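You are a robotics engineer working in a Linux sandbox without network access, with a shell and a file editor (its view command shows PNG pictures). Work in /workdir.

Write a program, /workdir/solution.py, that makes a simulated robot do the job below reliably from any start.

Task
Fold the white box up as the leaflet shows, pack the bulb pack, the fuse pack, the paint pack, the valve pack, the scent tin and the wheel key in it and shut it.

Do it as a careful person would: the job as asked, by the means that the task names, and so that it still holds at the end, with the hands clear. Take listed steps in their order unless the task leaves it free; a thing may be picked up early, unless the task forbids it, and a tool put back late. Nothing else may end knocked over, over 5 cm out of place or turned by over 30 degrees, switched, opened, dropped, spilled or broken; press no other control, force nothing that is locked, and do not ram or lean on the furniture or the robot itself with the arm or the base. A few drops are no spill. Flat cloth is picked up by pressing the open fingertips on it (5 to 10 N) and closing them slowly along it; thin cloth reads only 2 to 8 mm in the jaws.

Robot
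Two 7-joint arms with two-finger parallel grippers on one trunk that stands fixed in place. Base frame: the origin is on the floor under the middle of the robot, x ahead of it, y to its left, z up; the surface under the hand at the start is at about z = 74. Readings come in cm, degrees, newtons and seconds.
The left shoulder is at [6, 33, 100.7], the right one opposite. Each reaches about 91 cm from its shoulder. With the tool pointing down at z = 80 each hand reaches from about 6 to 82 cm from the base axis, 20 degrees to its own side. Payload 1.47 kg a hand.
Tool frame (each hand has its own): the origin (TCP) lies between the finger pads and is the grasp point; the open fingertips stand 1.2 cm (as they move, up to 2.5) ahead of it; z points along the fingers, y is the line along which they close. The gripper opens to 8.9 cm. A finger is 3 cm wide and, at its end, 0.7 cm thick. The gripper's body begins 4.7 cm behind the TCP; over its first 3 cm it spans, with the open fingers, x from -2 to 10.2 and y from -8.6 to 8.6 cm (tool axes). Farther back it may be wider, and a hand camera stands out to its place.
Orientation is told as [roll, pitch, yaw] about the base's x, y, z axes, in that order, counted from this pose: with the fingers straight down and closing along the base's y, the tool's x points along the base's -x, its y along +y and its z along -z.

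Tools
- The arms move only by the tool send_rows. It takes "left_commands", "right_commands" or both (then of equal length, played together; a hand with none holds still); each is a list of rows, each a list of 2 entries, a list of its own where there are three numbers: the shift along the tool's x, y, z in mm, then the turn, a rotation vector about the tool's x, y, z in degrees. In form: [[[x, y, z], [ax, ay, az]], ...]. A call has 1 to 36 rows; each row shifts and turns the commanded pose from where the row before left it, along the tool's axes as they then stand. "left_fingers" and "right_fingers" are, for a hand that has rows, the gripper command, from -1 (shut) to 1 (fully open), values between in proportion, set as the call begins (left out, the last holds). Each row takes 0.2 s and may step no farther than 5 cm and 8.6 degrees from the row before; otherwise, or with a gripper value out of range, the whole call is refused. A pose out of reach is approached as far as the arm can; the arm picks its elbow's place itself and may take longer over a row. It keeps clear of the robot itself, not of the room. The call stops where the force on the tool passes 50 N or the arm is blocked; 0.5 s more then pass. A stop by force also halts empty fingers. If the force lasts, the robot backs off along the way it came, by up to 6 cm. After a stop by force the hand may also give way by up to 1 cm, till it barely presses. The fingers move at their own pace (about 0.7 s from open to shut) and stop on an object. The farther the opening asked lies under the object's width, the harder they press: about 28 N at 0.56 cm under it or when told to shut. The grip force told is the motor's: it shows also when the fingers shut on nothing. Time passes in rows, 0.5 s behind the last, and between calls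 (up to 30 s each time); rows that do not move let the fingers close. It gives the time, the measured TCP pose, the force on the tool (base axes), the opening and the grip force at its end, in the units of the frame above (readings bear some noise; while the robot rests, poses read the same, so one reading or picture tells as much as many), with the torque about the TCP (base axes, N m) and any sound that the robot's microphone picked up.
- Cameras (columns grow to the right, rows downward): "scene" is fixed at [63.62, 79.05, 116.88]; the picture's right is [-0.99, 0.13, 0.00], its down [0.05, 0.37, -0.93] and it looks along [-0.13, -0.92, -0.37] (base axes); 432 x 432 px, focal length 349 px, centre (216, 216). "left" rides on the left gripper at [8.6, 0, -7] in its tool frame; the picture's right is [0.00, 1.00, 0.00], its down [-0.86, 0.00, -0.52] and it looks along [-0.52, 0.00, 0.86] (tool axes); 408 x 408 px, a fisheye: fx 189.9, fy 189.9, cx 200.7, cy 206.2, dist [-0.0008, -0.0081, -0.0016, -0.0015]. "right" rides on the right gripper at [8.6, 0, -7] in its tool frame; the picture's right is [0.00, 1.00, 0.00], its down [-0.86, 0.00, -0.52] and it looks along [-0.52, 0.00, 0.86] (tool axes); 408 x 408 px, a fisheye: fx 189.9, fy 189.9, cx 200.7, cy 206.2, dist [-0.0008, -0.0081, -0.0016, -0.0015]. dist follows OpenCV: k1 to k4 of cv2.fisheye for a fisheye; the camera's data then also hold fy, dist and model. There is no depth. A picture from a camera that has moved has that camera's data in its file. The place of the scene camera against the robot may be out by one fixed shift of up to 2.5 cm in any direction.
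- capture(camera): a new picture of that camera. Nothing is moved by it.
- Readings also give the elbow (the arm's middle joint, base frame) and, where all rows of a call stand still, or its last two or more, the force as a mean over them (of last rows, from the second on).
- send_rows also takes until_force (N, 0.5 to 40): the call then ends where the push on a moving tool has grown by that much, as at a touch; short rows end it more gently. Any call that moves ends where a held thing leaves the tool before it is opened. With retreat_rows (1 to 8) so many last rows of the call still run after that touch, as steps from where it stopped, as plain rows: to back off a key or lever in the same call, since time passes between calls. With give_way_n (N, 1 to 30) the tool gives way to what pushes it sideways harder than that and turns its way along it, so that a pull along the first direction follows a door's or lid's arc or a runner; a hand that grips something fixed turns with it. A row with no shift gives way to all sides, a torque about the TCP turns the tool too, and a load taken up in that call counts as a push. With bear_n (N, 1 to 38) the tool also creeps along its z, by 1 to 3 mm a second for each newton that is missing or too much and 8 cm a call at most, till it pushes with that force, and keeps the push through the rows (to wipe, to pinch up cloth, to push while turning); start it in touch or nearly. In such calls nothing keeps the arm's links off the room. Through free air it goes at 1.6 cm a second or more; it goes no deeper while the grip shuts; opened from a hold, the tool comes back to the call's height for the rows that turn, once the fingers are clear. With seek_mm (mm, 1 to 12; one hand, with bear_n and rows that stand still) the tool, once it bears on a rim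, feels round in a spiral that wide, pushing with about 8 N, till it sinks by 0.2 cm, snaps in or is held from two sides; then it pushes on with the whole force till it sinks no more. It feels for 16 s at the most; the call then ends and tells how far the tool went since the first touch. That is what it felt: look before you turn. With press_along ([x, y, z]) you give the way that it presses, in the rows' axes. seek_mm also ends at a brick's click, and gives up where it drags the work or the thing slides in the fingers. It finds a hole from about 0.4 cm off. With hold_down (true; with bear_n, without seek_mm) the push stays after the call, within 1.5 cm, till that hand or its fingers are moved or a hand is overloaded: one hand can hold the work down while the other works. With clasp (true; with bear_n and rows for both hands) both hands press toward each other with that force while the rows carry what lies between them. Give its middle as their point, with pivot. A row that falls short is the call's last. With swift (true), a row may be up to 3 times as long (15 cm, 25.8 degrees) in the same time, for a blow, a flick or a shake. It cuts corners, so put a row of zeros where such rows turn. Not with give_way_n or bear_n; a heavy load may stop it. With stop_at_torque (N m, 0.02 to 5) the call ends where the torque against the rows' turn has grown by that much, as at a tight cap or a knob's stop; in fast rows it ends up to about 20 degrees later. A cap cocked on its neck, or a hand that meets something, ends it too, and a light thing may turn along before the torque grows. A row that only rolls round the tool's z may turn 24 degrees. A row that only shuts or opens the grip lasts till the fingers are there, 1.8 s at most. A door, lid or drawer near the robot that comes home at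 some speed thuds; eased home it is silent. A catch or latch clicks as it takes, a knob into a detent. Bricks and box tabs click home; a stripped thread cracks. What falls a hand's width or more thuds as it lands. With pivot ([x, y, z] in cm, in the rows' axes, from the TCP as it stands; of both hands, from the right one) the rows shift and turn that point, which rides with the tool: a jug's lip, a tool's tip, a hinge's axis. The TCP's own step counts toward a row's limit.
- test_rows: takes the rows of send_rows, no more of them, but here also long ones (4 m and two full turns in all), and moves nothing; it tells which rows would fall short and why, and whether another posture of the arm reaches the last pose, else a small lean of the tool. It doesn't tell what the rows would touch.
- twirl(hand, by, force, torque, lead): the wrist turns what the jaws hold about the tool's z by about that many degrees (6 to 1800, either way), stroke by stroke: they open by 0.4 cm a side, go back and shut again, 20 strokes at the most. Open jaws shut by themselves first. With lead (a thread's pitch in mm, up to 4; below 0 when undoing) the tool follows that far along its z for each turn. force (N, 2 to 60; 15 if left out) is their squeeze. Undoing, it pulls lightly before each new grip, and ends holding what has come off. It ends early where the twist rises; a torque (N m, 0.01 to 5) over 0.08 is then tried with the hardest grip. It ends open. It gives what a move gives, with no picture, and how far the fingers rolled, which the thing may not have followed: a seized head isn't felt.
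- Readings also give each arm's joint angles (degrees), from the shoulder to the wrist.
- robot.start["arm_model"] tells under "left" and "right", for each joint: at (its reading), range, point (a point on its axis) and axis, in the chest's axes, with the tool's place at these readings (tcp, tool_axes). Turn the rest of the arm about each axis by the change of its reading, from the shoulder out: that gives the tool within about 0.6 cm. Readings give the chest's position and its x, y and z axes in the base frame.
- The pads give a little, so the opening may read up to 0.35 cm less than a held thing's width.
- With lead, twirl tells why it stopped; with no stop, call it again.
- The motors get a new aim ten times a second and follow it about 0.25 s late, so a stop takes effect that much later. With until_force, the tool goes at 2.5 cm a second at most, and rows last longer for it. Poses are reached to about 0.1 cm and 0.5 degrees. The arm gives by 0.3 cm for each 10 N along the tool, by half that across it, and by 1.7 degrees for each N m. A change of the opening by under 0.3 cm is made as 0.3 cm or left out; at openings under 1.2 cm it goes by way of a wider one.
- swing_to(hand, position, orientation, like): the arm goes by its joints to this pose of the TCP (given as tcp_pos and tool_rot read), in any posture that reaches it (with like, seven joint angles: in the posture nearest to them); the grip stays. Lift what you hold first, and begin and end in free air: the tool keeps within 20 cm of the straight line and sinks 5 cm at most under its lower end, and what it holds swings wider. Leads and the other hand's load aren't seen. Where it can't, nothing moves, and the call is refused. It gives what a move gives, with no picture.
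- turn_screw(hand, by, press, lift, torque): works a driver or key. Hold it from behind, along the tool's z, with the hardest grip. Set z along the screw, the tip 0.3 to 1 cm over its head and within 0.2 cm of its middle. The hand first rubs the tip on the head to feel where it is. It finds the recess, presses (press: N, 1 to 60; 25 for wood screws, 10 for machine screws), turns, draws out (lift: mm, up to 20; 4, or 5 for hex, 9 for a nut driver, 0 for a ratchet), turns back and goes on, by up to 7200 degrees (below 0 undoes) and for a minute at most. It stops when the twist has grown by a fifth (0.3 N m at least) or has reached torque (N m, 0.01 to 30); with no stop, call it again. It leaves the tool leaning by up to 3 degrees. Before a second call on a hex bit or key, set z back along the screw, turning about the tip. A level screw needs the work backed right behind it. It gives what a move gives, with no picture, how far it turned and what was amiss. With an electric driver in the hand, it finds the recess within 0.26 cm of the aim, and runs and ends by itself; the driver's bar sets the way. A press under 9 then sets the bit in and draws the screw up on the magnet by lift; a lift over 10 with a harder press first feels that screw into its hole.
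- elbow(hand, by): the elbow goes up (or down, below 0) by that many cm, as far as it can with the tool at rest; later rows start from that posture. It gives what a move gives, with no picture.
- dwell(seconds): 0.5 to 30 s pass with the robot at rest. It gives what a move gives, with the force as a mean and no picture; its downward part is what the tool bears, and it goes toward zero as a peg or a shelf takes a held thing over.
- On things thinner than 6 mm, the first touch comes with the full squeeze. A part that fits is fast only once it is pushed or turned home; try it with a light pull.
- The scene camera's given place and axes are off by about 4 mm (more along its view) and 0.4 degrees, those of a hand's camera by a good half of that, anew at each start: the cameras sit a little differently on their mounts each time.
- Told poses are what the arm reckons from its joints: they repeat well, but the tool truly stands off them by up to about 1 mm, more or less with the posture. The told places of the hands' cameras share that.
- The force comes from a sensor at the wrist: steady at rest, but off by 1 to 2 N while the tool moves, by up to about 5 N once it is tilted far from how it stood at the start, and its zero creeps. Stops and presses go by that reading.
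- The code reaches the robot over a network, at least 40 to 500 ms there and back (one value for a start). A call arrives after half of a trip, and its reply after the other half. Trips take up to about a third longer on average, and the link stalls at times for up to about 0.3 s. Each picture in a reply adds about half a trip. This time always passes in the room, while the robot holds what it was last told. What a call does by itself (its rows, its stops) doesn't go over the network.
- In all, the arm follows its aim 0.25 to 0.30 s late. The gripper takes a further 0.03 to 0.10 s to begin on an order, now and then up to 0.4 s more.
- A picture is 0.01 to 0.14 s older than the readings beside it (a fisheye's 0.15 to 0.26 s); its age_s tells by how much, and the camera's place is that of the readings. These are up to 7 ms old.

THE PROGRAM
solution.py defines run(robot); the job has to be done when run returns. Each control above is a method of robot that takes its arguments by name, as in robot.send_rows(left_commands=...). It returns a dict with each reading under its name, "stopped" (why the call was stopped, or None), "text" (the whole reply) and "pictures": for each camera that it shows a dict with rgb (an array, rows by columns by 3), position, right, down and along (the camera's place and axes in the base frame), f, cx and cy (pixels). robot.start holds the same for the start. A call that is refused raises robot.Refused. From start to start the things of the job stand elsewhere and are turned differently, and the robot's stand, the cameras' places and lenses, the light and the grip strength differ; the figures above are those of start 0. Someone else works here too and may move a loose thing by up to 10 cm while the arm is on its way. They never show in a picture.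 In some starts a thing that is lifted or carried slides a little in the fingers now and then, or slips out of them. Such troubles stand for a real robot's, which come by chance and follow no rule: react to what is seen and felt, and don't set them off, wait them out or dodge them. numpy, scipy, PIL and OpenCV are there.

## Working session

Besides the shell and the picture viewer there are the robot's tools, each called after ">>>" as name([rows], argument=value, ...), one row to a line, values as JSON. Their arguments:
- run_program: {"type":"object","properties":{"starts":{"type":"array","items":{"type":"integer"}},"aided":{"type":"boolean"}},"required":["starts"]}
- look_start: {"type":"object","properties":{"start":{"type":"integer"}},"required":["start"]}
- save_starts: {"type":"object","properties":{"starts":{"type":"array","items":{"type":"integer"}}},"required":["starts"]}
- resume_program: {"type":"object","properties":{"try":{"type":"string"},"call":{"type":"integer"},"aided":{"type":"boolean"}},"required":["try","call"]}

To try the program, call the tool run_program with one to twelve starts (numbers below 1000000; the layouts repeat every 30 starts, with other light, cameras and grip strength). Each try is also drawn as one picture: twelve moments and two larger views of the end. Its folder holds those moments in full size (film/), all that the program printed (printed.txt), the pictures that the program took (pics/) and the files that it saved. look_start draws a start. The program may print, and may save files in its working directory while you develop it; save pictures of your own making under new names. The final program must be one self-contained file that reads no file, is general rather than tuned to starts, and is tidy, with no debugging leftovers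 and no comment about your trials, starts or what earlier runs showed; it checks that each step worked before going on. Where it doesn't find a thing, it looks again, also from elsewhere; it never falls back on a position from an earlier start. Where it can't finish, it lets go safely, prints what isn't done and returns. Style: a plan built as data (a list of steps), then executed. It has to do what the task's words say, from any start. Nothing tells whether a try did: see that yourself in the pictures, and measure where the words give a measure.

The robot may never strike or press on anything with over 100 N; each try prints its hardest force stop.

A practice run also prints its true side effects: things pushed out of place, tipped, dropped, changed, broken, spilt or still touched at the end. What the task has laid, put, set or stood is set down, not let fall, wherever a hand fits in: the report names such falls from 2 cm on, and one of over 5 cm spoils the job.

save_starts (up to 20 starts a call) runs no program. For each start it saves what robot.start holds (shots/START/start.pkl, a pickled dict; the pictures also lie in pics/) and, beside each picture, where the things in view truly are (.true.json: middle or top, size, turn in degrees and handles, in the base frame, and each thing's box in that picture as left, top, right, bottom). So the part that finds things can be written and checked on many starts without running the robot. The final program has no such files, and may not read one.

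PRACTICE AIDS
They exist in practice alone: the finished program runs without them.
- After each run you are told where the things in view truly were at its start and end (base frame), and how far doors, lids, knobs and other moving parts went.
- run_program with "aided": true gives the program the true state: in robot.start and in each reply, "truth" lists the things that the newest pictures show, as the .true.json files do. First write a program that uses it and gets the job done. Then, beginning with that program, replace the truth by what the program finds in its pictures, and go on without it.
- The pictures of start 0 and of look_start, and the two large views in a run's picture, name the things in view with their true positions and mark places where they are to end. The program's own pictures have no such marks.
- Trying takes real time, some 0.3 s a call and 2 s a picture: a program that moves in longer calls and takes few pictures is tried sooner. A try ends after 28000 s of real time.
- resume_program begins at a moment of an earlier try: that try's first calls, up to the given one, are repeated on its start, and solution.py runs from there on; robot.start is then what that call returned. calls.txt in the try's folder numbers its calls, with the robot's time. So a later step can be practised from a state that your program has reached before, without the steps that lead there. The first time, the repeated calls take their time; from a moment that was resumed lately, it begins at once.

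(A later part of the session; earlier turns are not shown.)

```bash
cd /workdir && cat src/h_pack.py src/i_plan.py dev_tail.py build.py
```

```text
# ---------------------------------------------------------------- carrying the things

CARRY, OVER_WALL = 4.3, 6.8                    # heights of a carried thing's underside
# Each thing's place in the box (a, v), and how its length is turned from v. The jaws close along a.
PLACES = {'bulb pack': (5.5, -2.7, 0), 'fuse pack': (-1.2, 4.2, 90), 'paint pack': (-6.65, -1.6, 0),
          'valve pack': (-1.0, -2.3, 0), 'scent tin': (5.4, 3.7, 0), 'wheel key': (-6.65, 4.9, 0)}
Grip = namedtuple('Grip', 'hand camera lean spot width opening cost')      # spot: the thing's foot, in tool axes


def slack(hand, pose):
    """How much farther the arm could stretch."""
    point, along = pose[0], pose[1][:, 2]
    back = shoulder(hand) - point + 24.7 * along
    return 64.9 - norm(back - 7.6 * unit(back - (back @ along) * along))


def within_reach(hand, pose):
    """The pose, leant toward the shoulder as far as it takes to reach it."""
    axis = heading(bearing(shoulder(hand) - pose[0]) + 90)
    poses = [(pose[0], spin(axis * lean) @ pose[1]) for lean in range(0, 40, 3)]
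    return next((leant for leant in poses if slack(hand, leant) > 1.5), poses[-1])


def holding(grip, foot, camera=None):
    """The hand's pose when the gripped thing stands on this point."""
    camera = grip.camera if camera is None else camera
    rot = tool(camera, camera + 180, grip.lean)
    return foot - rot @ grip.spot, rot


def best_grip(job, thing, turns):
    """The most upright grip that the arm reaches and the neighbours leave room for, or None."""
    hand = 'left' if thing.foot[1] > 0 else 'right'
    out = bearing(thing.foot - shoulder(hand))
    others = [solid(other) for other in job.things.values() if other.name != thing.name]
    others += [corners for corners in job.box.corners() if corners[:, 2].max() > TABLE + 1]
    grips = []
    for angle, lean in product(range(0, 180, 15) if KINDS[thing.name].round else turns, range(0, 46, 5)):
        camera, width = out + wrap(thing.yaw + angle - out, 180), thing.size[0 if angle == 90 else 1]
        rot = tool(camera, camera + 180, lean)
        pads = Z * (np.clip(thing.size[2] - 1.5, 0.6, 1.2) + 1.48 * sin(lean) + 0.8 * cos(lean))
        spot, opening = vec(0, 0, tip_ahead(width) - 0.8) - pads @ rot, min(width + 2.4, 8.88)
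        fingers = [thing.foot + heading(camera) * x + heading(camera + 90) * y * (opening / 2 + 1.2)
                   for x in (-1.5, 0, 1.5) for y in (-1, 1)]
        room = min([distance_to(other, finger) for other in others for finger in fingers] + [1.5])
        grip = Grip(hand, camera, lean, spot, width, opening, lean + 20 * (1.5 - room) + abs(camera - out) / 15)
        if width < 7.5 and slack(hand, holding(grip, thing.foot)) > 1.5:
            grips.append(grip)
    return min(grips, key=lambda grip: grip.cost, default=None)


def pick_up(job, name, turns):
    """Look at a thing from close by, grip it and lift it a little."""
    rig = job.rig
    for aside in (0, 5, -5, 0):
        thing = job.things[name]
        grip = best_grip(job, thing, turns)
        if grip is None:
            raise Trouble(f'the {name} is out of reach')
        idle = next(hand for hand in SIGN if hand != grip.hand)
        view = holding(grip, thing.foot + Z * 10 - heading(grip.camera) * 3 + heading(grip.camera + 90) * aside)
        rig.go(idle, *rig.over(idle, (vec(42, 42 * SIGN[idle], TABLE + 27), tool()), job.clear_height()))
        approach(job, grip.hand, within_reach(grip.hand, view), gap=grip.opening, still=2)
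        seen = job.note_things([rig.shot(grip.hand)], [name]).get(name)
        if seen and norm(seen.foot - thing.foot) < 2.5 and seen.size == thing.size:
            break
    else:
        del job.things[name]
        raise Trouble(f'the {name} is not where it was')
    hand, grip = grip.hand, best_grip(job, seen, turns)
    if grip is None or grip.hand != hand:
        raise Trouble(f'the {name} needs another grip')
    rig.go(hand, holding(grip, seen.foot + Z * (seen.size[2] + 1)), gap=grip.opening)
    if not rig.go(hand, holding(grip, seen.foot), touch=4):
        raise Trouble(f'the fingers met something at the {name}')
    rig.go(hand, gap=grip.width - 0.45, still=5)
    if rig.reading[hand + '_grip_force'] < 3 or rig.gap(hand) > grip.width + 0.9:
        rig.go(hand, gap=grip.opening, still=3)
        raise Trouble(f'the {name} is not in the grip')
    job.held = hand
    carry(job, holding(grip, job.things.pop(name).foot + Z * CARRY))
    return grip, seen


def carry(job, *way):
    hand = job.held
    if not job.rig.go(hand, *(within_reach(hand, pose) for pose in way), step=3) \
            or job.rig.reading[hand + '_grip_force'] < 1.5:
        job.held = None
        raise Trouble('a thing slipped out of the fingers')


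def let_go(job):
    rig, hand = job.rig, job.held
    rig.go(hand, gap=rig.gap(hand) + 1.0, still=3)
    job.held = None
    rig.lift_off(hand, by=9)


def set_down(job, pose):
    """Lower the held thing till it stands, and let go of it."""
    rig, hand = job.rig, job.held
    if rig.go(hand, raised(pose, 1.2), touch=3):
        rig.go(hand, raised(pose, -0.6), step=0.25, touch=2.5)
    if rig.pose(hand)[0][2] - pose[0][2] > 1.5 and rig.reading[hand + '_grip_force'] > 1.5:
        raise Trouble('the place for a thing is not free')
    let_go(job)


def work_zone(job):
    """Outlines of the room that the blank sweeps on its way to the edge, and that the folding takes."""
    box, goal = job.box, work_place(job)
    shift, swivel = goal.centre - box.centre, wrap(goal.lid - box.lid)
    swept = [corners for t in (0, 0.5, 1) for corners in box.moved(*shift[:2] * t, swivel * t).corners()]
    return [np.vstack(swept), goal.world([(a, v, 0) for a in (-15, 18) for v in (-27, 41)])]


def in_the_way(job):
    zone = work_zone(job)
    return [name for name, thing in job.things.items()
            if min(distance_to(outline, point) for outline in zone for point in solid(thing)) < 1.2]


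def free_place(job, thing, hand):
    """A bare place in easy reach, near the thing and clear of the work and of the other things."""
    def room(free):
        return cv2.distanceTransform(np.uint8(free), cv2.DIST_L2, 5) * CELL - np.hypot(*thing.size[:2]) / 2

    def outside(outlines):
        free = np.ones(MAP.shape[:2], np.uint8)
        for points in outlines:
            cv2.fillPoly(free, [cv2.convexHull(np.int32(np.round(cells(points))))], 0)
        return free

    stretch = np.linalg.norm((MAP - shoulder(hand))[..., :2], axis=-1)
    margin = np.min([room(job.bare | (outside([solid(thing)]) == 0)) - 2, room(outside(work_zone(job))) - 2.5,
                     room(outside(map(solid, job.things.values()))) - 4, 66 - stretch, stretch - 25,
                     MAP[..., 1] * SIGN[hand] - 12, np.zeros_like(stretch)], 0)
    return MAP.reshape(-1, 3)[np.argmax(20 * margin - np.linalg.norm(MAP - thing.foot, axis=-1))]


def move_aside(job, name):
    grip, thing = pick_up(job, name, (0, 90))
    foot = free_place(job, thing, grip.hand)
    camera = bearing(foot - shoulder(grip.hand))
    outline = np.vstack(job.box.corners())
    crosses = any(distance_to(outline, point) < 5 for point in np.linspace(thing.foot, foot, 12))
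    height = Z * max(CARRY, crosses * (job.box.top() + 1.5))
    carry(job, holding(grip, thing.foot + height), holding(grip, foot + height, camera))
    set_down(job, holding(grip, foot, camera))
    job.things[name] = thing._replace(foot=foot, yaw=thing.yaw + camera - grip.camera)


def make_room(job, attempt):
    for name in in_the_way(job):
        move_aside(job, name)


def room_made(job):
    return surveyed(job) and not in_the_way(job)


def pack(job, attempt, name):
    """Carry a thing low to the box, round the raised lid if need be, and set it in its place."""
    a, v, angle = PLACES[name]
    grip = best_grip(job, job.things[name], (angle,))
    if grip is None or grip.lean > 0 or grip.cost > 32:
        move_aside(job, name)
    grip, thing = pick_up(job, name, (angle,))
    box = job.box
    origin, camera = box.local(thing.foot), box.lid + 180
    if origin[1] > -15:
        way = [((17, origin[1].clip(3, 33), CARRY), 0), ((17, 3, CARRY), 0), ((17, 3, OVER_WALL), camera)]
    else:
        way = [((origin[0].clip(-5, 12), -15, height), camera) for height in (CARRY, OVER_WALL)]
    carry(job, *(holding(grip, box.world(point), turned) for point, turned in way + [((a, v, OVER_WALL), camera)]))
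    set_down(job, holding(grip, box.world((a, v, CARD)), camera))


def take_stock(job, chains=()):
    """Measure the box, and see which things lie in it and where the others are."""
    shots = look(job, chains)
    box = job.box

    def inside(point, name):
        free = name != 'wheel key' or all(distance_to(solid(t), point) > 0.5 for t in job.packed.values())
        return free and np.all(np.abs(box.local(point)[:2]) < (SIDE, BACK))

    job.packed = {}
    for name in KINDS:
        if name not in job.things:
            thing = find_thing(shots[:1], name, partial(inside, name=name), boxed=True)
            if thing:
                job.packed[name] = thing
    if not surveyed(job):
        survey(job)


# ---------------------------------------------------------------- the plan

Step = namedtuple('Step', 'what act observe done')
TRIES = 4


def folding(what, act, folds, **settings):
    """A step that is done when the cameras see each named fold between its two angles."""
    chains = [{'wall top': ('front wall', 'wall top'), 'front wall': ('front wall', 'wall top'),
               'lid': ('back wall', 'lid')}.get(name, (name,)) for name in folds]
    return Step(what, partial(act, **settings), partial(look, chains=list(dict.fromkeys(chains))),
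                lambda job: all(low <= job.box.folds[name] <= high for name, (low, high) in folds.items()))


def packing(name):
    return Step(f'pack the {name}', partial(pack, name=name), take_stock, lambda job: name in job.packed)


def restock(job):
    if not surveyed(job):
        survey(job)


def look_at_front(job):
    """The double wall is taken as rolled if that fits the pictures better than any loose fold."""
    shots = look(job)
    rolled = fit_box(shots, job.box.moved(folds=ROLLED), reaches=(4, 2, 2))
    loose = measure_box(shots, job.box.moved(folds={'inner wall': 0}), [('front wall', 'wall top')])
    job.box = max(rolled, loose, key=lambda box: agreement(shots, box))


ROLLED = dict.fromkeys(('front wall', 'wall top', 'inner wall', 'far side', 'near side', 'far front ear',
                        'near front ear'), 90.0)
ALIGN = Step("lay the blank along the table's edge", align, look, aligned)
PLAN = [
    Step('find the box and the things', survey, lambda job: None, surveyed),
    Step('make room for the folding', make_room, restock, room_made),
    ALIGN,
    Step('true up the cameras', calibrate, lambda job: None, lambda job: 'calibrated' in job.marks),
    folding('start the far side', start_far_panel, {'far side': (14, 110)},
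            clamp='fore', lifter='rear', v=(-1, 3), hinge=SIDE, width=WALL, reach=14.95, top=47),
    folding('fold the far side up', fold_far_panel, {'far side': (70, 110)}, name='far side', holder='rear',
            pin=(-1, 1, tool(60, 120, 20), 25), v=0, width=WALL, top=140, limit=10, seconds=20),
    ALIGN,
    folding('fold the near side up', fold_near_panel, {'near side': (70, 110)}, name='near side',
            pin=(2, -1, tool(0, -70, 20), 25), v=2, width=WALL, top=140, limit=10, seconds=20),
    folding('turn the back ears in', fold_ears, {'far back ear': (70, 120), 'near back ear': (70, 120)},
            which='back', least=70, top=145, seconds=5),
    folding('turn the front ears in', fold_ears, {'far front ear': (62, 120), 'near front ear': (62, 120)},
            which='front', least=62, top=140, seconds=2),
    ALIGN,
    folding('crease the top of the front wall', crease_wall_top, {'wall top': (42, 110)}),
    ALIGN,
    folding('raise the front wall', raise_front_wall, {'front wall': (35, 95)}),
    Step('roll the front wall over the ears', roll_front_wall, look_at_front,
         lambda job: job.box.folds['inner wall'] > 80),
    Step('lock the front wall', lock_front_wall, look, lambda job: 'pressed' in job.marks),
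    ALIGN,
    folding('start the far wing', start_far_panel, {'far wing': (15, 120)},
            clamp='rear', lifter='fore', v=(22, 20), hinge=WING, width=TUCK, reach=13.6, top=54),
    folding('fold the far wing in', fold_far_panel, {'far wing': (84, 120)}, name='far wing', holder='fore',
            pin=(-1, 21, tool(-60, -120, 20), 28), v=21.5, width=TUCK, top=153, limit=16, seconds=12),
    ALIGN,
    folding('fold the near wing in', fold_near_panel, {'near wing': (84, 120)}, name='near wing',
            pin=(1, 21, tool(0, -80, 25), 28), v=23, width=TUCK, top=153, limit=16, seconds=12),
    ALIGN,
    folding('fold the flap in', fold_flap, {'flap': (40, 120)}),
    ALIGN,
    folding('start the back wall', start_back_wall, {'back wall': (14, 100)}),
    folding('raise the back wall', raise_back_wall, {'back wall': (34, 100)}),
    Step('pull the box onto the table', pull_onto_table, look, on_the_table),
    *map(packing, KINDS),
    folding('shut the lid', shut_lid, {'lid': (84, 100)}),
]


def recover(job):
    """After a mishap: set down what is held and bring both hands clear."""
    rig = job.rig
    if job.held:
        rig.go(job.held, raised(rig.aim[job.held], TABLE + 1.5 - rig.aim[job.held][0][2]), touch=3)
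        let_go(job)
    for hand in sorted(SIGN, key=lambda hand: rig.force(hand)[2]):
        rig.back_out(hand)


def carry_out(job, step):
    """Do a step till it is seen to be done. Returns whether it is."""
    for attempt in range(TRIES):
        if step.done(job):
            return True
        for stage in (partial(step.act, job, attempt), partial(step.observe, job)):
            try:
                stage()
            except Trouble as trouble:
                print(f'While trying to {step.what}: {trouble}.')
                with suppress(Trouble):
                    recover(job)
    return step.done(job)


def run(robot):
    job = Job(robot)
    with suppress(Trouble):
        job.rig.unwind()
    for number, step in enumerate(PLAN):
        if not carry_out(job, step):
            print('Not done:', '; '.join(dict.fromkeys(later.what for later in PLAN[number:])) + '.')
            return
    print('The box is folded, packed and shut.')


# ======================= DEV =======================
import pickle, base64, time as _time
np.set_printoptions(precision=2, suppress=True, linewidth=200)
SH = {'base': 'B', 'front wall': 'FW', 'wall top': 'WT', 'inner wall': 'IW', 'back wall': 'BW', 'lid': 'LID', 'flap': 'FL', 'far side': 'fS', 'near side': 'nS', 'far front ear': 'fFE', 'near front ear': 'nFE', 'far back ear': 'fBE', 'near back ear': 'nBE', 'far wing': 'fW', 'near wing': 'nW'}
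class Spy:
    def __init__(s, robot):
        s.r, s.n, s.start, s.Refused = robot, 0, robot.start, robot.Refused
        s.T, s.fresh, s.log, s.t, s.looks = {}, {}, [], 0, []
        s.eat(robot.start)
    def eat(s, r):
        for t in r.get('truth', []): s.T[t['name']] = t; s.fresh[t['name']] = s.n
        s.t = r.get('t', s.t)
    def __getattr__(s, name):
        def call(**kw):
            r = getattr(s.r, name)(**kw); s.n += 1; s.eat(r)
            msg = ' / '.join(l for l in r['text'].split('\n') if not l.startswith(('t:', 'left_', 'right_', 'chest', 'stops so far', 'left joints allow', 'right joints allow', 'picture')))
            if name != 'capture':
                s.log.append(f"{s.n} t={s.t:.0f} " + ' | '.join(f"{h[0]}{'*' if h + '_commands' in kw else ''} p{r[h+'_tcp_pos']} F{r[h+'_contact_force']} g{r[h+'_finger_gap']}/{r[h+'_grip_force']}" for h in SIGN) + ' ' + msg[:250])
                if msg and not ('until_force' in kw and ('as much as was asked' in msg or 'no touch' in msg) and ' / ' not in msg): s.note('  !! %d %s' % (s.n, msg[:200]))
            else: s.log.append(f"{s.n} capture {kw}")
            return r
        return call
    def note(s, text): s.log.append(text); s.notes.append(text)
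    notes = []
def true_folds(spy, box):
    out = {}
    for n in NAMES[1:]:
        k = n.replace('far', 'right' if box.side > 0 else 'left').replace('near', 'left' if box.side > 0 else 'right').replace('wing', 'lid wing').replace('flap', 'lid flap')
        if 'white box ' + k in spy.T and spy.fresh['white box ' + k] >= spy.n - 1: out[n] = spy.T['white box ' + k]['now']
    return out
def report(job, spy):
    b = job.box
    if b is None: return ''
    t = true_folds(spy, b); s = ''
    if 'white box' in spy.T:
        w = spy.T['white box']; s = 'err%s %.1f tilt%s ' % (b.centre[:2] - w['centre'][:2], wrap(b.lid - 90 - w['yaw']), w['tilt'])
    return '(%.1f %.1f %.1f) ' % (b.centre[0] - job.edge, b.centre[1], b.lid) + s + ' '.join(f"{SH[n]}={b.folds[n]:.0f}" + (f"/{t[n]:.0f}" if n in t else '') for n in NAMES[1:] if b.folds[n] > 3 or abs(t.get(n, 0)) > 3)
_look, _play = look, box_views
def box_views(job, camera=0, spread=0):
    shots = _play(job, camera, spread); job.last_shots = shots; return shots
def run(robot):
    spy = Spy(robot); job = Job(spy); first = 0; states = {}; job.last_shots = []
    if RESUME:
        st = pickle.loads(base64.b64decode(RESUME)); first = st['step']
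        job.edge, job.marks, job.rig.mounts, job.bare = st['edge'], st['marks'], st['mounts'], np.unpackbits(st['bare'])[:job.bare.size].reshape(job.bare.shape) > 0
        job.box = Box(*st['box']); job.things = {t[0]: Thing(*t) for t in st['things']}; job.packed = {t[0]: Thing(*t) for t in st['packed']}
    else: job.rig.unwind()
    def wrapped(step, number):
        def act(job, attempt):
            if attempt == 0 and job.box:
                states[number] = dict(step=number, call=spy.n, edge=job.edge, marks=set(job.marks), mounts=dict(job.rig.mounts), bare=np.packbits(job.bare), box=(*job.box.centre[:2], job.box.lid, dict(job.box.folds)), things=[tuple(t) for t in job.things.values()], packed=[tuple(t) for t in job.packed.values()])
            spy.log.append(f'--- {number} {step.what} #{attempt}')
            try: step.act(job, attempt)
            except Trouble as e: spy.note(f'  TROUBLE at {spy.n}: {e}'); raise
        def observe(job):
            before = job.box; job.last_shots = []
            try: step.observe(job)
            except Trouble as e: spy.note(f'  TROUBLE (look) at {spy.n}: {e}'); raise
            finally:
                if job.last_shots and before: spy.looks.append(dict(step=number, call=spy.n, before=(*before.centre[:2], before.lid, dict(before.folds)), after=(*job.box.centre[:2], job.box.lid, dict(job.box.folds)), truth=true_folds(spy, job.box), T=dict(spy.T), mounts=dict(job.rig.mounts), edge=job.edge, hands=[s.hand for s in job.last_shots]))
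                ag = ' ag%.2f ' % agreement(job.last_shots, job.box) if job.last_shots else ' '
                spy.note(f'[{number} c{spy.n} t{spy.t:.0f}] {step.what[:26]}{ag}' + report(job, spy) + ('' if not job.packed else ' in:' + ','.join(n[0] for n in job.packed)))
        return step._replace(act=act, observe=observe)
    result = 'ALL DONE'
    import builtins; out = builtins.print; globals()['print'] = lambda *a: None
    try:
        for number, step in list(enumerate(PLAN))[first:STOP]:
            if not carry_out(job, wrapped(step, number)): result = f'FAILED at {number} {step.what}'; break
    except Exception:
        import traceback; result = traceback.format_exc()
    open('notes.txt', 'w').write('\n'.join(spy.notes + [result]) + '\n'); open('log.txt', 'w').write('\n'.join(spy.log) + '\n')
    pickle.dump(dict(states=states, looks=spy.looks), open('dev.pkl', 'wb'))
    out(result, 't=%.0f' % spy.t, 'troubles', sum('TROUBLE' in n for n in spy.notes))
"""python build.py [final | stop=N | run=DIR step=N]"""
import sys,glob,pickle,base64
A=dict(a.split('=') if '=' in a else (a,1) for a in sys.argv[1:])
s=''.join(open(f).read() for f in sorted(glob.glob('/workdir/src/*.py')))
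if 'final' not in A:
    R=None
    if 'run' in A:
        d=glob.glob('/workdir/runs/'+A['run']+'*')[0]; st=pickle.load(open(d+'/dev.pkl','rb'))['states'][int(A['step'])]
        R=base64.b64encode(pickle.dumps(st)).decode(); print('resume',d.split('/')[-1],'call',st['call'])
    s+=open('/workdir/dev_tail.py').read()+f"\nRESUME={R!r}\nSTOP={A.get('stop')}\n"
    if 'extra' in A: s+=open(A['extra']).read()
open('/workdir/solution.py','w').write(s); exec(s,{'__name__':'x'})
```

```bash
cd /workdir && cat src/c_vision.py src/d_things.py
```

```text
# ---------------------------------------------------------------- pictures

WOOD = vec(144, 112, 75)
GLARE = 0.3                                    # pixels by which white card looks larger than it is
CELL = 0.5                                     # the map of the table top
MAP_X, MAP_Y = np.arange(20, 110, CELL), np.arange(-80, 80, CELL)
MAP = np.stack([*np.meshgrid(MAP_X, MAP_Y, indexing='ij'), np.full((len(MAP_X), len(MAP_Y)), TABLE)], -1)


def cells(points):
    """Map column and row of points, as OpenCV draws them."""
    return np.stack([points[..., 1] - MAP_Y[0], points[..., 0] - MAP_X[0]], -1) / CELL


def pick(image, uv, order=1):
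    return map_coordinates(image, [uv[..., 1], uv[..., 0]], order=order, mode='constant')


class Shot:
    """A picture from a hand's camera, with what is needed to measure in it."""

    def __init__(self, hand, picture, gap, mount):
        self.hand = hand
        self.told = vec(*picture['position']), np.array([picture[k] for k in ('right', 'down', 'along')], float)
        self.focal = vec(picture['f'], picture.get('fy', picture['f']))
        self.middle = vec(picture['cx'], picture['cy']) - 0.5
        self.lens = np.r_[np.asarray(picture.get('dist', np.zeros(4)), float)[::-1], 1.0]
        self.remount(mount)
        self.rgb = cv2.GaussianBlur(np.asarray(picture['rgb'], np.float32), (0, 0), 0.6)
        red, green, blue = np.moveaxis(self.rgb, -1, 0)
        self.light = np.log(green + 20)
        self.warmth = (red - blue) / (red + blue + 20)
        rows, columns = np.indices(red.shape)
        off = (np.stack([columns, rows], -1) - self.middle) / self.focal * 190
        fingers = np.abs(np.abs(off[..., 0]) - 8.4 * gap) < 22 + 1.5 * gap + np.clip(off[..., 1] - 50, 0, 50) * 1.7
        hand_itself = (off[..., 1] > 100) | (fingers & (off[..., 1] > 12))
        self.usable = ((np.hypot(off[..., 0], off[..., 1]) < 196) & ~hand_itself).astype(np.float32)
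        warm = (self.usable > 0) & (self.warmth > 0.17) & (self.warmth < 0.45) & (red > 1.1 * green)
        tone = np.log(self.rgb + 8)
        tone -= np.median(tone[warm], 0) if warm.sum() > 3000 else np.log(WOOD + 8)
        self.bright = tone[..., 1]             # brightness, redness and blueness beside the wood's
        self.red, self.blue = tone[..., 0] - self.bright, tone[..., 2] - self.bright
        self.wood = (np.abs(self.blue + 0.02) < 0.2) & (np.abs(self.red + 0.55 * self.blue) < 0.12)

    def remount(self, mount):
        """Correct the told place of the camera by a shift and a turn in its own axes."""
        self.eye, self.axes = self.told[0] + mount[:3] @ self.told[1], spin(mount[3:]) @ self.told[1]

    def project(self, points):
        q = (points - self.eye) @ self.axes.T
        r = np.hypot(q[..., 0], q[..., 1]) + 1e-9
        angle = np.minimum(np.arctan2(r, q[..., 2]), 1.4)
        return self.middle + self.focal * q[..., :2] * (angle * np.polyval(self.lens, angle ** 2) / r)[..., None]

    def on_plane(self, uv, z):
        flat = (np.asarray(uv, float) - self.middle) / self.focal
        angle = radius = norm(flat)
        for _ in range(6):
            angle = radius / np.polyval(self.lens, angle ** 2)
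        ray = np.r_[unit(flat) * np.sin(angle), np.cos(angle)] @ self.axes
        return self.eye + ray * (z - self.eye[2]) / min(ray[2], -1e-3)

    def from_above(self):
        """Maps of the table's plane: where it shows bare wood, and where something white."""
        uv = self.project(MAP)
        seen = pick(self.usable, uv, 0) > 0
        wood, blue, bright = (pick(np.float32(image), uv) for image in (self.wood, self.blue, self.bright))
        return seen & (wood > 0.5), seen & (blue > 0.22) & (blue < 0.55) & (bright > 0.1)

    def edge_strength(self, uv, normal, offsets):
        """How much each place along the normals looks like the edge of a piece of card, from 0 to 1."""
        places = uv[:, None] + normal[:, None] * offsets[:, None]
        step = normal[:, None] * 0.9
        light, warmth = (pick(image, places + step) - pick(image, places - step)
                         for image in (self.light, self.warmth))
        raw = np.maximum(0.6 * np.abs(light) + 1.5 * np.where((warmth > 0) | (light > 0), warmth, 0), 0)
        return raw / (raw + 0.15)


# ---------------------------------------------------------------- finding the box

def outline_in(shot, box, wanted=None):
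    """The outline points that a picture shows: their numbers, which face is seen, pixels and normals."""
    rots, shifts = box.frames()
    index = np.arange(len(OWNER)) if wanted is None else np.flatnonzero(np.isin(OWNER, wanted))
    rot = rots[OWNER[index]]
    point, along, outward = (np.einsum('nij,nj->ni', rot, v[index]) for v in (POINT, ALONG, OUTWARD))
    point += shifts[OWNER[index]]
    face = np.sign(np.sum((shot.eye - point) * rot[:, :, 2], 1))
    point += HALF * face[:, None] * rot[:, :, 2]
    uv = shot.project(point)
    folded = vec(*(box.folds[n] for n in NAMES))[CREASE[index]] > 40
    shown = (pick(shot.usable, uv, 0) > 0) & ((CREASE[index] < 0) | (folded & (face < 0)))
    for i, panel in enumerate(PANELS.values()):
        start, eye = (point - shifts[i]) @ rots[i], (shot.eye - shifts[i]) @ rots[i]
        share = (HALF - start[:, 2]) / (eye[2] - start[:, 2] + 1e-9)
        crossing = (start + share[:, None] * (eye - start))[:, :2]
        corners = cv2.convexHull(np.float32(panel.outline))[:, 0]
        sides = np.roll(corners, -1, 0) - corners
        inside = np.all((crossing[:, None] - corners) * unit(sides[:, ::-1] * (-1, 1)) @ vec(1, 1) > -0.1, 1)
        shown &= ~(inside & (share > 0.005) & (share < 1) & (OWNER[index] != i))
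    run = shot.project(point + 0.2 * along) - uv
    shown &= np.linalg.norm(run, axis=1) > 0.3
    normal = unit(run[:, ::-1] * (1, -1))
    normal *= np.where(np.sum(normal * (shot.project(point + 0.2 * outward) - uv), 1) < 0, -1, 1)[:, None]
    return index[shown], face[shown], uv[shown], normal[shown]


def edge_matches(shot, box, reach):
    """For each outline point in view, the likeliest edge within reach (pixels) and its strength."""
    index, face, uv, normal = outline_in(shot, box)
    offsets = np.linspace(-reach, reach, int(8 * reach) + 1)
    strength = shot.edge_strength(uv, normal, offsets)
    best = np.argmax(strength * (1 - 0.25 * (offsets / reach) ** 2), 1)
    return index, face, uv + normal * (offsets[best, None] - GLARE), normal, strength[np.arange(len(best)), best]


def agreement(shots, box, reach=1.5):
    """The share of the outline in view that has an edge under it."""
    strength = np.concatenate([edge_matches(shot, box, reach)[4] for shot in shots])
    return float(np.sum(strength > 0.45) / (len(strength) + 10))


def fit_box(shots, box, free=(), mounts=None, reaches=(6, 3, 2)):
    """Lay the outline on the pictures' edges. Named folds and the cameras' mounts may be fitted too."""
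    hands = sorted(mounts or ())
    slack = np.r_[[10, 10, 30], np.full(len(free), 8.0), np.tile([0.2] * 3 + [0.25] * 3, len(hands))]

    def trial(change):
        for shot in shots if hands else ():
            shot.remount(mounts[shot.hand] + change[3 + len(free):].reshape(-1, 6)[hands.index(shot.hand)])
        return box.moved(*change[:3], {n: box.folds[n] + d for n, d in zip(free, change[3:])})

    def misfit(change, matches):
        rots, shifts = trial(change).frames()
        parts = []
        for shot, (index, face, target, normal, strength) in zip(shots, matches):
            point = np.einsum('nij,nj->ni', rots[OWNER[index]], POINT[index] + np.outer(face, Z) * HALF)
            error = np.sum((shot.project(point + shifts[OWNER[index]]) - target) * normal, 1)
            parts.append(np.sign(error) * np.sqrt(np.log1p(error ** 2)) * np.clip(3 * strength - 1, 0, 1))
        return np.concatenate(parts + [change / slack])

    change = np.zeros(len(slack))
    for reach in reaches:
        matches = [edge_matches(shot, trial(change), reach) for shot in shots]
        change = least_squares(misfit, change, args=(matches,), x_scale=slack, max_nfev=15).x
    box = trial(change)
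    for hand, delta in zip(hands, change[3 + len(free):].reshape(-1, 6)):
        mounts[hand] = mounts[hand] + delta
    return box


def read_folds(shots, box, names):
    """The box with one fold, or two in a row, set to the angles that fit the pictures best."""
    wanted = [NAMES.index(n) for n in family(names[0])]

    def score(angles, blur):
        trial, total = box.moved(folds=dict(zip(names, angles))), 0.0
        for shot in shots:
            _, _, uv, normal = outline_in(shot, trial, wanted)
            total += np.sum(shot.edge_strength(uv, normal, np.arange(-blur, blur + 0.1, 0.6)).max(1) - 0.3)
        return total

    step, blur = (2.0, 0.6) if len(names) == 1 else (6.0, 1.8)
    best = max(product(*(np.arange(0, LIMITS.get(n, 125), step) for n in names)), key=lambda t: score(t, blur))
    best = max(product(*(t + np.arange(-4, 5) for t in best)), key=lambda t: score(t, 0.6))
    return box.moved(folds=dict(zip(names, best)))


def search_box(shot, box, turns, edge):
    """Find the box anywhere on the table by its white shape, trying it turned by each of the angles."""
    bare, white = shot.from_above()
    pad = 70
    evidence = np.pad((np.float32(white) - np.float32(bare)) * (MAP[..., 0] > edge), pad)
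    found = []
    for angle in turns:
        trial, shape = box.moved(dturn=angle), np.zeros((2 * pad + 1, 2 * pad + 1), np.uint8)
        for corners in trial.corners():
            rise = np.minimum((corners[:, 2:] - TABLE) / (shot.eye[2] - TABLE), 0.6)
            shadow = shot.eye + (corners - shot.eye) / (1 - rise)
            cv2.fillPoly(shape, [np.int32(np.round(cells(shadow) - cells(box.centre) + pad))], 1)
        template = 2 * np.float32(shape) - cv2.dilate(shape, np.ones((11, 11), np.uint8))
        _, best, _, (column, row) = cv2.minMaxLoc(cv2.matchTemplate(evidence, template, cv2.TM_CCORR))
        found.append((best, angle, MAP[row, column] - box.centre))
    _, angle, shift = max(found, key=lambda f: f[0])
    return box.moved(shift[0], shift[1], angle)


def table_edge(shots):
    """The x of the table's near edge, from pictures taken above the table; None if they don't show it."""
    xs, starts = np.arange(20, 60, 0.1), []
    for shot in shots:
        uv = shot.project(np.stack(np.broadcast_arrays(xs, shot.eye[1] + np.arange(-24, 25)[:, None], TABLE), -1))
        seen, wood = (np.uint8(pick(np.float32(image), uv) > 0.5) for image in (shot.usable, shot.wood))
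        wood = cv2.morphologyEx(wood & seen, cv2.MORPH_OPEN, np.ones((1, 21), np.uint8))
        starts += [xs[i] for row, i in enumerate(np.argmax(wood, 1)) if i > 10 and seen[row, i - 10]]
    agreeing = [x for x in starts if sum(abs(x - other) < 0.3 for other in starts) >= 10]
    return float(np.median([x for x in agreeing if x < min(agreeing) + 1])) if agreeing else None


# ---------------------------------------------------------------- finding the things to pack

def black_metal(shot):
    core = (shot.bright < -0.5) & (np.hypot(shot.red + 0.2, shot.blue - 0.33) < 0.22)
    return (cv2.dilate(np.uint8(core), np.ones((3, 3), np.uint8)) > 0) & (shot.blue < 0.55) & (shot.red > -0.42)


Kind = namedtuple('Kind', 'size round colour')
KINDS = {
    'bulb pack': Kind((6.2, 3.8, 3.4), False, lambda s: (s.red > 0.22) & (s.blue < -0.55 * s.red - 0.1)),
    'fuse pack': Kind((5.2, 4.0, 2.0), False, lambda s: (s.red < -0.42) & (s.blue < 0.25)),
    'paint pack': Kind((8.4, 2.7, 2.7), False, lambda s: (s.red > 0.33) & (s.blue > -0.3 * s.red)),
    'valve pack': Kind((7.0, 3.6, 2.2), False, lambda s: (s.blue > 0.56) & (s.red < -0.3)),
    'scent tin': Kind((5.2, 5.2, 2.7), True, lambda s: (np.abs(s.red + 0.1) < 0.25) & (s.bright > -0.2)
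                      & (s.red + 0.55 * s.blue < -0.16) & (s.blue < 0.1)),
    'wheel key': Kind((2.8, 2.8, 3.6), True, black_metal),
}
Thing = namedtuple('Thing', 'name foot yaw size merit')        # size: along yaw, across it, upright
CIRCLE = np.array([heading(angle)[:2] for angle in range(0, 360, 20)])


def solid(thing):
    """Points whose hull is the thing."""
    if KINDS[thing.name].round:
        rings = ((0.5, 0), (0.5, 0.6), (0.4, 1)) if thing.name == 'wheel key' else ((0.5, 0), (0.5, 1))
        points = [(*(radius * way), z) for radius, z in rings for way in CIRCLE]
    else:
        points = [(x, y, z) for x in (-0.5, 0.5) for y in (-0.5, 0.5) for z in (0, 1)]
    return thing.foot + (np.array(points) * thing.size) @ spin(Z * thing.yaw).T


def stances(name):
    """The sizes with which a thing can lie on the table, the usual one first."""
    a, b, c = KINDS[name].size
    return [(a, b, c)] if KINDS[name].round else list(dict.fromkeys([(a, b, c), (a, c, b), (b, c, a)]))


def depth_in(shot, thing, pixels):
    """How far each pixel lies inside the thing's silhouette."""
    hull = cv2.convexHull(np.float32(shot.project(solid(thing))))[:, 0]
    inward = unit((np.roll(hull, -1, 0) - hull)[:, ::-1] * (-1, 1))
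    return (pixels @ inward.T - np.sum(hull * inward, 1)).min(1)


def fit_thing(shot, name, own, seed, boxed):
    """The pose near a pixel in which the thing's silhouette covers its own colour and no bare wood."""
    length, _, height = KINDS[name].size
    floor = TABLE + boxed * CARD
    place = shot.on_plane(seed, floor + height / 2)
    scale = shot.focal[0] / norm(place - shot.eye)
    near = np.hypot(*(np.indices(own.shape) - seed[::-1, None, None])) < (length + 1.5) * scale
    pixels, own, bright = np.argwhere(near)[:, ::-1], own[near], shot.bright[near]
    wood = shot.wood[near] & ~own & (not boxed)
    if wood.any():
        wood &= bright < np.percentile(bright[wood], 80) + 0.22
    evidence = own - 0.1 if boxed else np.select([own, wood, bright > -0.6], [1.0, -0.8, 0.7], 0.2)
    clear = 1.0 * ~own if boxed else np.select([own, wood, bright > 0.25], [0.0, 1.0, 0.7], 0.0)

    def thing_at(p, size):
        return Thing(name, vec(p[0], p[1], floor), 20 * p[2], size, 0)

    def cost(p, size):
        return -evidence @ np.clip(depth_in(shot, thing_at(p, size), pixels) / 3 + 0.7, 0, 1)

    starts = [vec(place[0] + dx, place[1] + dy, yaw) for dx in (-1.5, 0, 1.5) for dy in (-1.5, 0, 1.5)
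              for yaw in ((0,) if KINDS[name].round else np.arange(0, 9, 1.5))]
    fits = []
    for rank, size in enumerate(stances(name)):
        start = min(starts, key=lambda p: cost(p, size))
        best = minimize(cost, start, (size,), 'Nelder-Mead', options={
            'initial_simplex': start + 0.7 * np.eye(4, 3), 'xatol': 0.02, 'fatol': 1, 'maxfev': 120})
        fits.append((best.fun * (0.88 if rank else 1), thing_at(best.x, size)))
    thing = min(fits, key=lambda fit: fit[0])[1]
    depth = depth_in(shot, thing, pixels)
    inside, around = depth > 0.5, (depth < -2) & (depth > -3 - 0.4 * scale)
    if not (inside.any() and around.any()) or shot.usable[near][inside].mean() < 0.95:
        return None
    return thing._replace(merit=(1 - wood[inside].mean()) ** 2 * clear[around].mean() * min(1, 6 * own[inside].mean()))


def find_thing(shots, name, allowed, boxed=False):
    """The best match for the named thing in the pictures, at a place that allowed(point) accepts."""
    found = []
    for shot in shots:
        own = KINDS[name].colour(shot) & (shot.usable > 0)
        count, labels = cv2.connectedComponents(cv2.dilate(np.uint8(own), np.ones((7, 7), np.uint8)))
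        for label in range(1, count):
            pixels = np.argwhere((labels == label) & own)[:, ::-1]
            place = shot.on_plane(pixels.mean(0), TABLE + 2)
            sight = shot.eye - place
            area = len(pixels) * (norm(sight) / shot.focal[0]) ** 2
            if 1.2 < area < 70 and sight[2] > 0.62 * norm(sight) and allowed(place):
                found.append(fit_thing(shot, name, own, pixels.mean(0), boxed))
    return max((thing for thing in found if thing and thing.merit > 0.55), key=lambda t: t.merit, default=None)


def distance_to(points, place):
    """How far a place lies outside the hull of some points, seen from above; below 0 inside."""
    return -cv2.pointPolygonTest(cv2.convexHull(np.float32(points[:, :2])), (float(place[0]), float(place[1])), True)
```

```bash
cd /workdir && cat runs/046_start14/notes.txt; grep -n -A14 -- '--- 2 .* #0' runs/046_start14/log.txt | cut -c1-220; grep -n -A12 -- '--- 2 .* #1' runs/046_start14/log.txt | cut -c1-220
```

```text
[0 c7 t12] find the box and the thing (19.0 5.0 268.3) err[-0.04 -0.34] 0.3 tilt0 
[1 c31 t54] make room for the folding (19.0 5.0 268.3) err[-0.04 -0.34] 0.3 tilt0 
[2 c42 t79] lay the blank along the ta ag0.95 (9.7 8.5 262.8) err[-0.09 -0.17] -0.2 tilt0 
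[2 c54 t102] lay the blank along the ta ag0.89 (8.3 8.7 264.4) err[-0.11 -0.16] 0.4 tilt0 
[2 c66 t124] lay the blank along the ta ag0.91 (8.1 8.7 264.6) err[-0.06 -0.16] -0.4 tilt0 
[2 c79 t147] lay the blank along the ta ag0.92 (8.1 8.7 264.6) err[-0.11 -0.18] -0.4 tilt0 
FAILED at 2 lay the blank along the table's edge
36:--- 2 lay the blank along the table's edge #0
37-32 t=58 l* p[50.02, 7.88, 83.05] F[-0.1, 0.4, 0.2] g0.0/20.8 | r p[41.96, -41.97, 101.04] F[0.1, 0.2, 0.0] g0.0/22.5 
38-33 t=62 l* p[50.03, 7.92, 76.68] F[-0.2, 0.4, 0.4] g0.0/22.0 | r p[41.96, -41.98, 101.04] F[-0.1, 0.3, -0.1] g0.0/22.2 stopped in row 2 (left hand): the force on the tool changed by as much as was asked; the commanded
39-34 t=63 l* p[50.04, 7.92, 76.66] F[-1.5, 1.6, 8.9] g0.0/21.7 | r p[41.94, -41.98, 101.04] F[-0.3, 0.3, 0.0] g0.0/22.2 
40-35 t=66 l p[50.04, 7.92, 76.66] F[-1.4, 1.3, 8.6] g0.0/21.7 | r* p[49.51, -16.05, 83.1] F[0.0, 0.1, -0.1] g0.0/22.4 
41-36 t=69 l p[50.03, 7.92, 76.68] F[-0.5, 0.4, 0.7] g0.0/22.0 | r* p[49.52, -16.01, 76.73] F[-0.7, -0.1, 0.8] g0.0/21.6 stopped in row 2 (right hand): the force on the tool changed by as much as was asked; the commanded
42-37 t=70 l p[50.03, 7.92, 76.69] F[-0.3, 0.5, 0.4] g0.0/21.7 | r* p[49.51, -16.01, 76.71] F[-0.6, -0.2, 8.6] g0.0/21.7 
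43-38 t=75 l* p[35.74, 12.38, 76.68] F[1.9, 1.2, 5.0] g0.0/21.5 | r* p[36.11, -11.58, 76.7] F[3.1, -2.3, 9.5] g0.0/22.6 
44-39 t=76 l* p[35.83, 12.28, 85.03] F[-0.4, 0.2, 0.4] g0.0/21.2 | r* p[36.09, -11.63, 84.66] F[-0.1, 0.4, 0.0] g0.0/23.0 
45-40 t=79 l* p[28.59, 21.91, 100.29] F[-0.1, 0.3, -0.1] g0.0/21.9 | r* p[28.52, -18.04, 99.96] F[-0.1, 0.3, 0.0] g0.0/22.5 
46-41 capture {'camera': 'left'}
47-42 capture {'camera': 'right'}
48-[2 c42 t79] lay the blank along the ta ag0.95 (9.7 8.5 262.8) err[-0.09 -0.17] -0.2 tilt0 
49---- 2 lay the blank along the table's edge #1
50-43 t=83 l* p[41.3, 11.43, 83.32] F[-0.2, 0.4, -0.1] g0.0/21.0 | r p[28.5, -18.02, 99.97] F[0.1, 0.3, 0.2] g0.0/22.9 
49:--- 2 lay the blank along the table's edge #1
50-43 t=83 l* p[41.3, 11.43, 83.32] F[-0.2, 0.4, -0.1] g0.0/21.0 | r p[28.5, -18.02, 99.97] F[0.1, 0.3, 0.2] g0.0/22.9 
51-44 t=86 l* p[41.34, 11.36, 76.69] F[-0.1, 0.7, 0.5] g0.0/22.5 | r p[28.5, -18.02, 99.97] F[0.2, 0.1, 0.1] g0.0/22.5 stopped in row 2 (left hand): the force on the tool changed by as much as was asked; the commanded po
52-45 t=87 l* p[41.34, 11.36, 76.67] F[-1.5, 0.5, 10.0] g0.0/22.6 | r p[28.49, -18.02, 99.97] F[0.3, 0.2, 0.2] g0.0/22.8 
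53-46 t=90 l p[41.34, 11.36, 76.67] F[-1.5, 0.5, 10.3] g0.0/22.0 | r* p[38.26, -12.38, 83.01] F[0.1, 0.3, 0.0] g0.0/22.5 
54-47 t=93 l p[41.34, 11.36, 76.7] F[-0.2, 0.6, 1.2] g0.0/21.7 | r* p[38.28, -12.41, 76.76] F[-0.4, 0.0, 1.0] g0.0/22.0 stopped in row 2 (right hand): the force on the tool changed by as much as was asked; the commanded 
55-48 t=94 l p[41.34, 11.36, 76.7] F[0.1, 0.6, 1.1] g0.0/21.8 | r* p[38.29, -12.4, 76.73] F[-1.2, -2.0, 10.5] g0.0/22.0 
56-49 t=95 l p[41.34, 11.36, 76.7] F[0.2, 0.5, 0.8] g0.0/22.1 | r* p[38.29, -12.41, 76.73] F[-2.1, -0.1, 10.7] g0.0/22.1 
57-50 t=98 l* p[36.87, 11.91, 76.69] F[1.5, 1.2, 3.0] g0.0/22.0 | r* p[37.31, -12.12, 76.71] F[3.1, -1.7, 9.3] g0.0/22.3 
58-51 t=100 l* p[37.01, 11.81, 85.11] F[-0.1, 0.5, -0.1] g0.0/20.9 | r* p[37.28, -12.11, 84.74] F[-0.1, 0.2, 0.1] g0.0/22.5 
59-52 t=102 l* p[28.57, 22.0, 100.37] F[0.0, 0.6, 0.0] g0.0/21.3 | r* p[28.39, -17.94, 99.9] F[0.1, 0.3, -0.3] g0.0/22.6 
60-53 capture {'camera': 'left'}
61-54 capture {'camera': 'right'}
```

```bash
cd /workdir && sed -n 38p runs/046_start14/log.txt; cat runs/046_start28/notes.txt; sed -n 1,45p runs/046_start28/log.txt | cut -c1-330
```

```text
33 t=62 l* p[50.03, 7.92, 76.68] F[-0.2, 0.4, 0.4] g0.0/22.0 | r p[41.96, -41.98, 101.04] F[-0.1, 0.3, -0.1] g0.0/22.2 stopped in row 2 (left hand): the force on the tool changed by as much as was asked; the commanded pose now lies on the row's line, as far along as the tool got
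[0 c7 t12] find the box and the thing (16.4 -12.1 95.5) err[-0.07  0.33] 0.5 tilt0 
  !! 15 stopped in row 4 (left hand): the held thing left the tool; the commanded pose is now the measured one
  TROUBLE at 15: a thing slipped out of the fingers
  !! 16 stopped in row 8 (left hand): the force on the tool passed its limit at 50 N (the readings are from after the stop); the commanded pose is now the measured one
[1 c22 t37] make room for the folding (16.4 -12.1 95.5) err[-0.07  0.33] 0.5 tilt0 
  !! 30 stopped in row 5 (left hand): the held thing left the tool; the commanded pose is now the measured one
  TROUBLE at 30: a thing slipped out of the fingers
[1 c38 t63] make room for the folding (16.4 -12.1 95.5) err[-0.07  0.33] 0.5 tilt0 
[1 c50 t87] make room for the folding (16.4 -12.1 95.5) err[-0.07  0.33] 0.5 tilt0 
[2 c63 t112] lay the blank along the ta ag0.87 (9.4 -9.1 97.2) err[-0.1   0.32] 0.2 tilt0 
[2 c74 t134] lay the blank along the ta ag0.87 (9.0 -8.8 97.3) err[-0.18  0.34] 0.3 tilt0 
[2 c85 t156] lay the blank along the ta ag0.85 (8.7 -8.8 96.8) err[-0.13  0.3 ] 0.8 tilt0 
[2 c96 t178] lay the blank along the ta ag0.86 (8.6 -8.7 96.7) err[-0.13  0.28] 0.7 tilt0 
FAILED at 2 lay the blank along the table's edge
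1 t=4 l* p[42.98, 17.13, 104.48] F[-0.2, 0.2, 0.0] g0.0/16.6 | r* p[47.87, -23.69, 101.21] F[0.2, 0.1, -0.1] g0.0/16.1 
--- 0 find the box and the things #0
2 t=8 l* p[40.74, 33.02, 103.65] F[-0.1, 0.0, 0.0] g0.0/16.1 | r* p[40.74, -33.03, 103.64] F[0.2, 0.0, -0.2] g0.0/15.9 
3 capture {'camera': 'left'}
4 capture {'camera': 'right'}
5 t=12 l* p[61.2, 32.98, 102.05] F[0.1, -0.1, 0.0] g0.0/16.1 | r* p[61.17, -32.98, 102.04] F[0.3, 0.0, -0.1] g0.0/16.6 
6 capture {'camera': 'left'}
7 capture {'camera': 'right'}
[0 c7 t12] find the box and the thing (16.4 -12.1 95.5) err[-0.07  0.33] 0.5 tilt0 
--- 1 make room for the folding #0
8 t=16 l p[61.2, 32.98, 102.05] F[0.0, 0.0, -0.1] g0.0/16.6 | r* p[42.03, -41.99, 100.99] F[0.1, 0.2, 0.0] g0.0/16.6 
9 t=19 l* p[63.95, 34.97, 87.17] F[0.2, 0.2, 0.1] g6.0/0.1 | r p[42.03, -42.0, 101.0] F[0.1, 0.0, 0.0] g0.0/16.4 
10 capture {'camera': 'left'}
11 t=21 l* p[66.41, 36.35, 80.34] F[-0.3, 0.1, -0.2] g6.0/0.0 | r p[42.03, -41.99, 100.99] F[0.1, 0.0, 0.1] g0.0/16.5 
12 t=23 l* p[66.43, 36.33, 77.17] F[-0.2, 0.2, 0.0] g6.0/0.1 | r p[42.03, -42.0, 101.0] F[0.1, 0.0, 0.0] g0.0/16.1 
13 t=25 l* p[66.43, 36.32, 77.16] F[-0.2, -0.1, -0.1] g3.57/7.9 | r p[42.03, -42.0, 101.0] F[0.1, 0.0, 0.0] g0.0/16.5 
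14 t=27 l* p[66.42, 36.33, 81.49] F[0.1, 0.2, -0.9] g3.57/8.3 | r p[42.04, -41.99, 101.0] F[0.2, 0.1, 0.1] g0.0/15.8 
15 t=28 l* p[62.0, 43.04, 81.48] F[-0.2, 0.0, -0.1] g3.15/0.1 | r p[42.04, -41.97, 101.0] F[0.1, 0.0, 0.0] g0.0/16.3 stopped in row 4 (left hand): the held thing left the tool; the commanded pose is now the measured one
  !! 15 stopped in row 4 (left hand): the held thing left the tool; the commanded pose is now the measured one
  TROUBLE at 15: a thing slipped out of the fingers
16 t=30 l* p[66.45, 36.31, 77.89] F[0.1, 0.2, 1.1] g3.15/0.0 | r p[42.05, -41.98, 101.0] F[0.3, 0.0, 0.2] g0.0/15.9 stopped in row 8 (left hand): the force on the tool passed its limit at 50 N (the readings are from after the stop); the commanded pose is now the measured one
  !! 16 stopped in row 8 (left hand): the force on the tool passed its limit at 50 N (the readings are from after the stop); the commanded pose is now the measured one
17 t=34 l* p[40.81, 33.0, 103.65] F[0.0, 0.1, -0.1] g0.0/16.8 | r* p[40.77, -33.01, 103.6] F[0.3, 0.1, -0.1] g0.0/16.2 
18 capture {'camera': 'left'}
19 capture {'camera': 'right'}
20 t=37 l* p[61.23, 33.02, 102.02] F[-0.1, -0.1, -0.2] g0.0/16.6 | r* p[61.25, -32.98, 101.96] F[0.3, 0.1, -0.1] g0.0/16.7 
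21 capture {'camera': 'left'}
22 capture {'camera': 'right'}
[1 c22 t37] make room for the folding (16.4 -12.1 95.5) err[-0.07  0.33] 0.5 tilt0 
--- 1 make room for the folding #1
23 t=41 l p[61.22, 33.01, 102.03] F[-0.1, 0.1, -0.3] g0.0/16.3 | r* p[42.02, -41.98, 101.01] F[0.2, 0.0, 0.0] g0.0/16.5 
24 t=44 l* p[50.8, 28.61, 87.5] F[0.0, 0.1, 0.0] g7.64/0.0 | r p[42.01, -41.98, 101.0] F[0.3, 0.1, 0.1] g0.0/15.9 
25 capture {'camera': 'left'}
26 t=46 l* p[53.83, 28.46, 81.16] F[-0.3, -0.1, -0.4] g7.64/0.2 | r p[42.0, -41.98, 100.99] F[0.2, 0.0, 0.0] g0.0/16.1 
27 t=48 l* p[53.83, 28.41, 77.53] F[-0.2, -0.1, -0.1] g7.64/0.1 | r p[42.01, -41.98, 100.99] F[0.3, 0.0, 0.0] g0.0/16.0 
28 t=50 l* p[53.83, 28.41, 77.51] F[0.1, 0.0, 0.1] g5.09/19.3 | r p[42.01, -41.98, 101.0] F[0.3, 0.1, 0.0] g0.0/16.3 
29 t=51 l* p[53.85, 28.42, 81.83] F[-0.1, -0.3, -0.7] g5.09/19.3 | r p[42.01, -41.98, 101.0] F[0.3, 0.1, 0.0] g0.0/16.7 
30 t=53 l* p[52.51, 38.53, 81.75] F[0.0, -0.1, -0.2] g4.71/0.1 | r p[42.02, -41.97, 100.99] F[0.3, 0.1, 0.1] g0.0/16.5 stopped in row 5 (left hand): the held thing left the tool; the commanded pose is now the measured one
  !! 30 stopped in row 5 (left hand): the held thing left the tool; the commanded pose is now the measured one
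  TROUBLE at 30: a thing slipped out of the fingers
31 t=56 l* p[52.25, 28.44, 84.32] F[-0.4, -0.1, -0.4] g4.71/0.2 | r p[42.01, -41.98, 101.01] F[0.2, 0.1, 0.2] g0.0/16.3 
32 t=57 l p[52.32, 28.44, 84.32] F[-0.1, -0.1, -0.1] g4.71/0.2 | r* p[42.01, -41.98, 101.0] F[0.3, 0.0, 0.0] g0.0/16.7 
33 t=60 l* p[40.73, 33.03, 103.59] F[0.0, -0.1, -0.1] g0.0/15.9 | r* p[40.78, -32.95, 103.5] F[0.3, 0.1, -0.1] g0.0/16.1 
34 capture {'camera': 'left'}
35 capture {'camera': 'right'}
```

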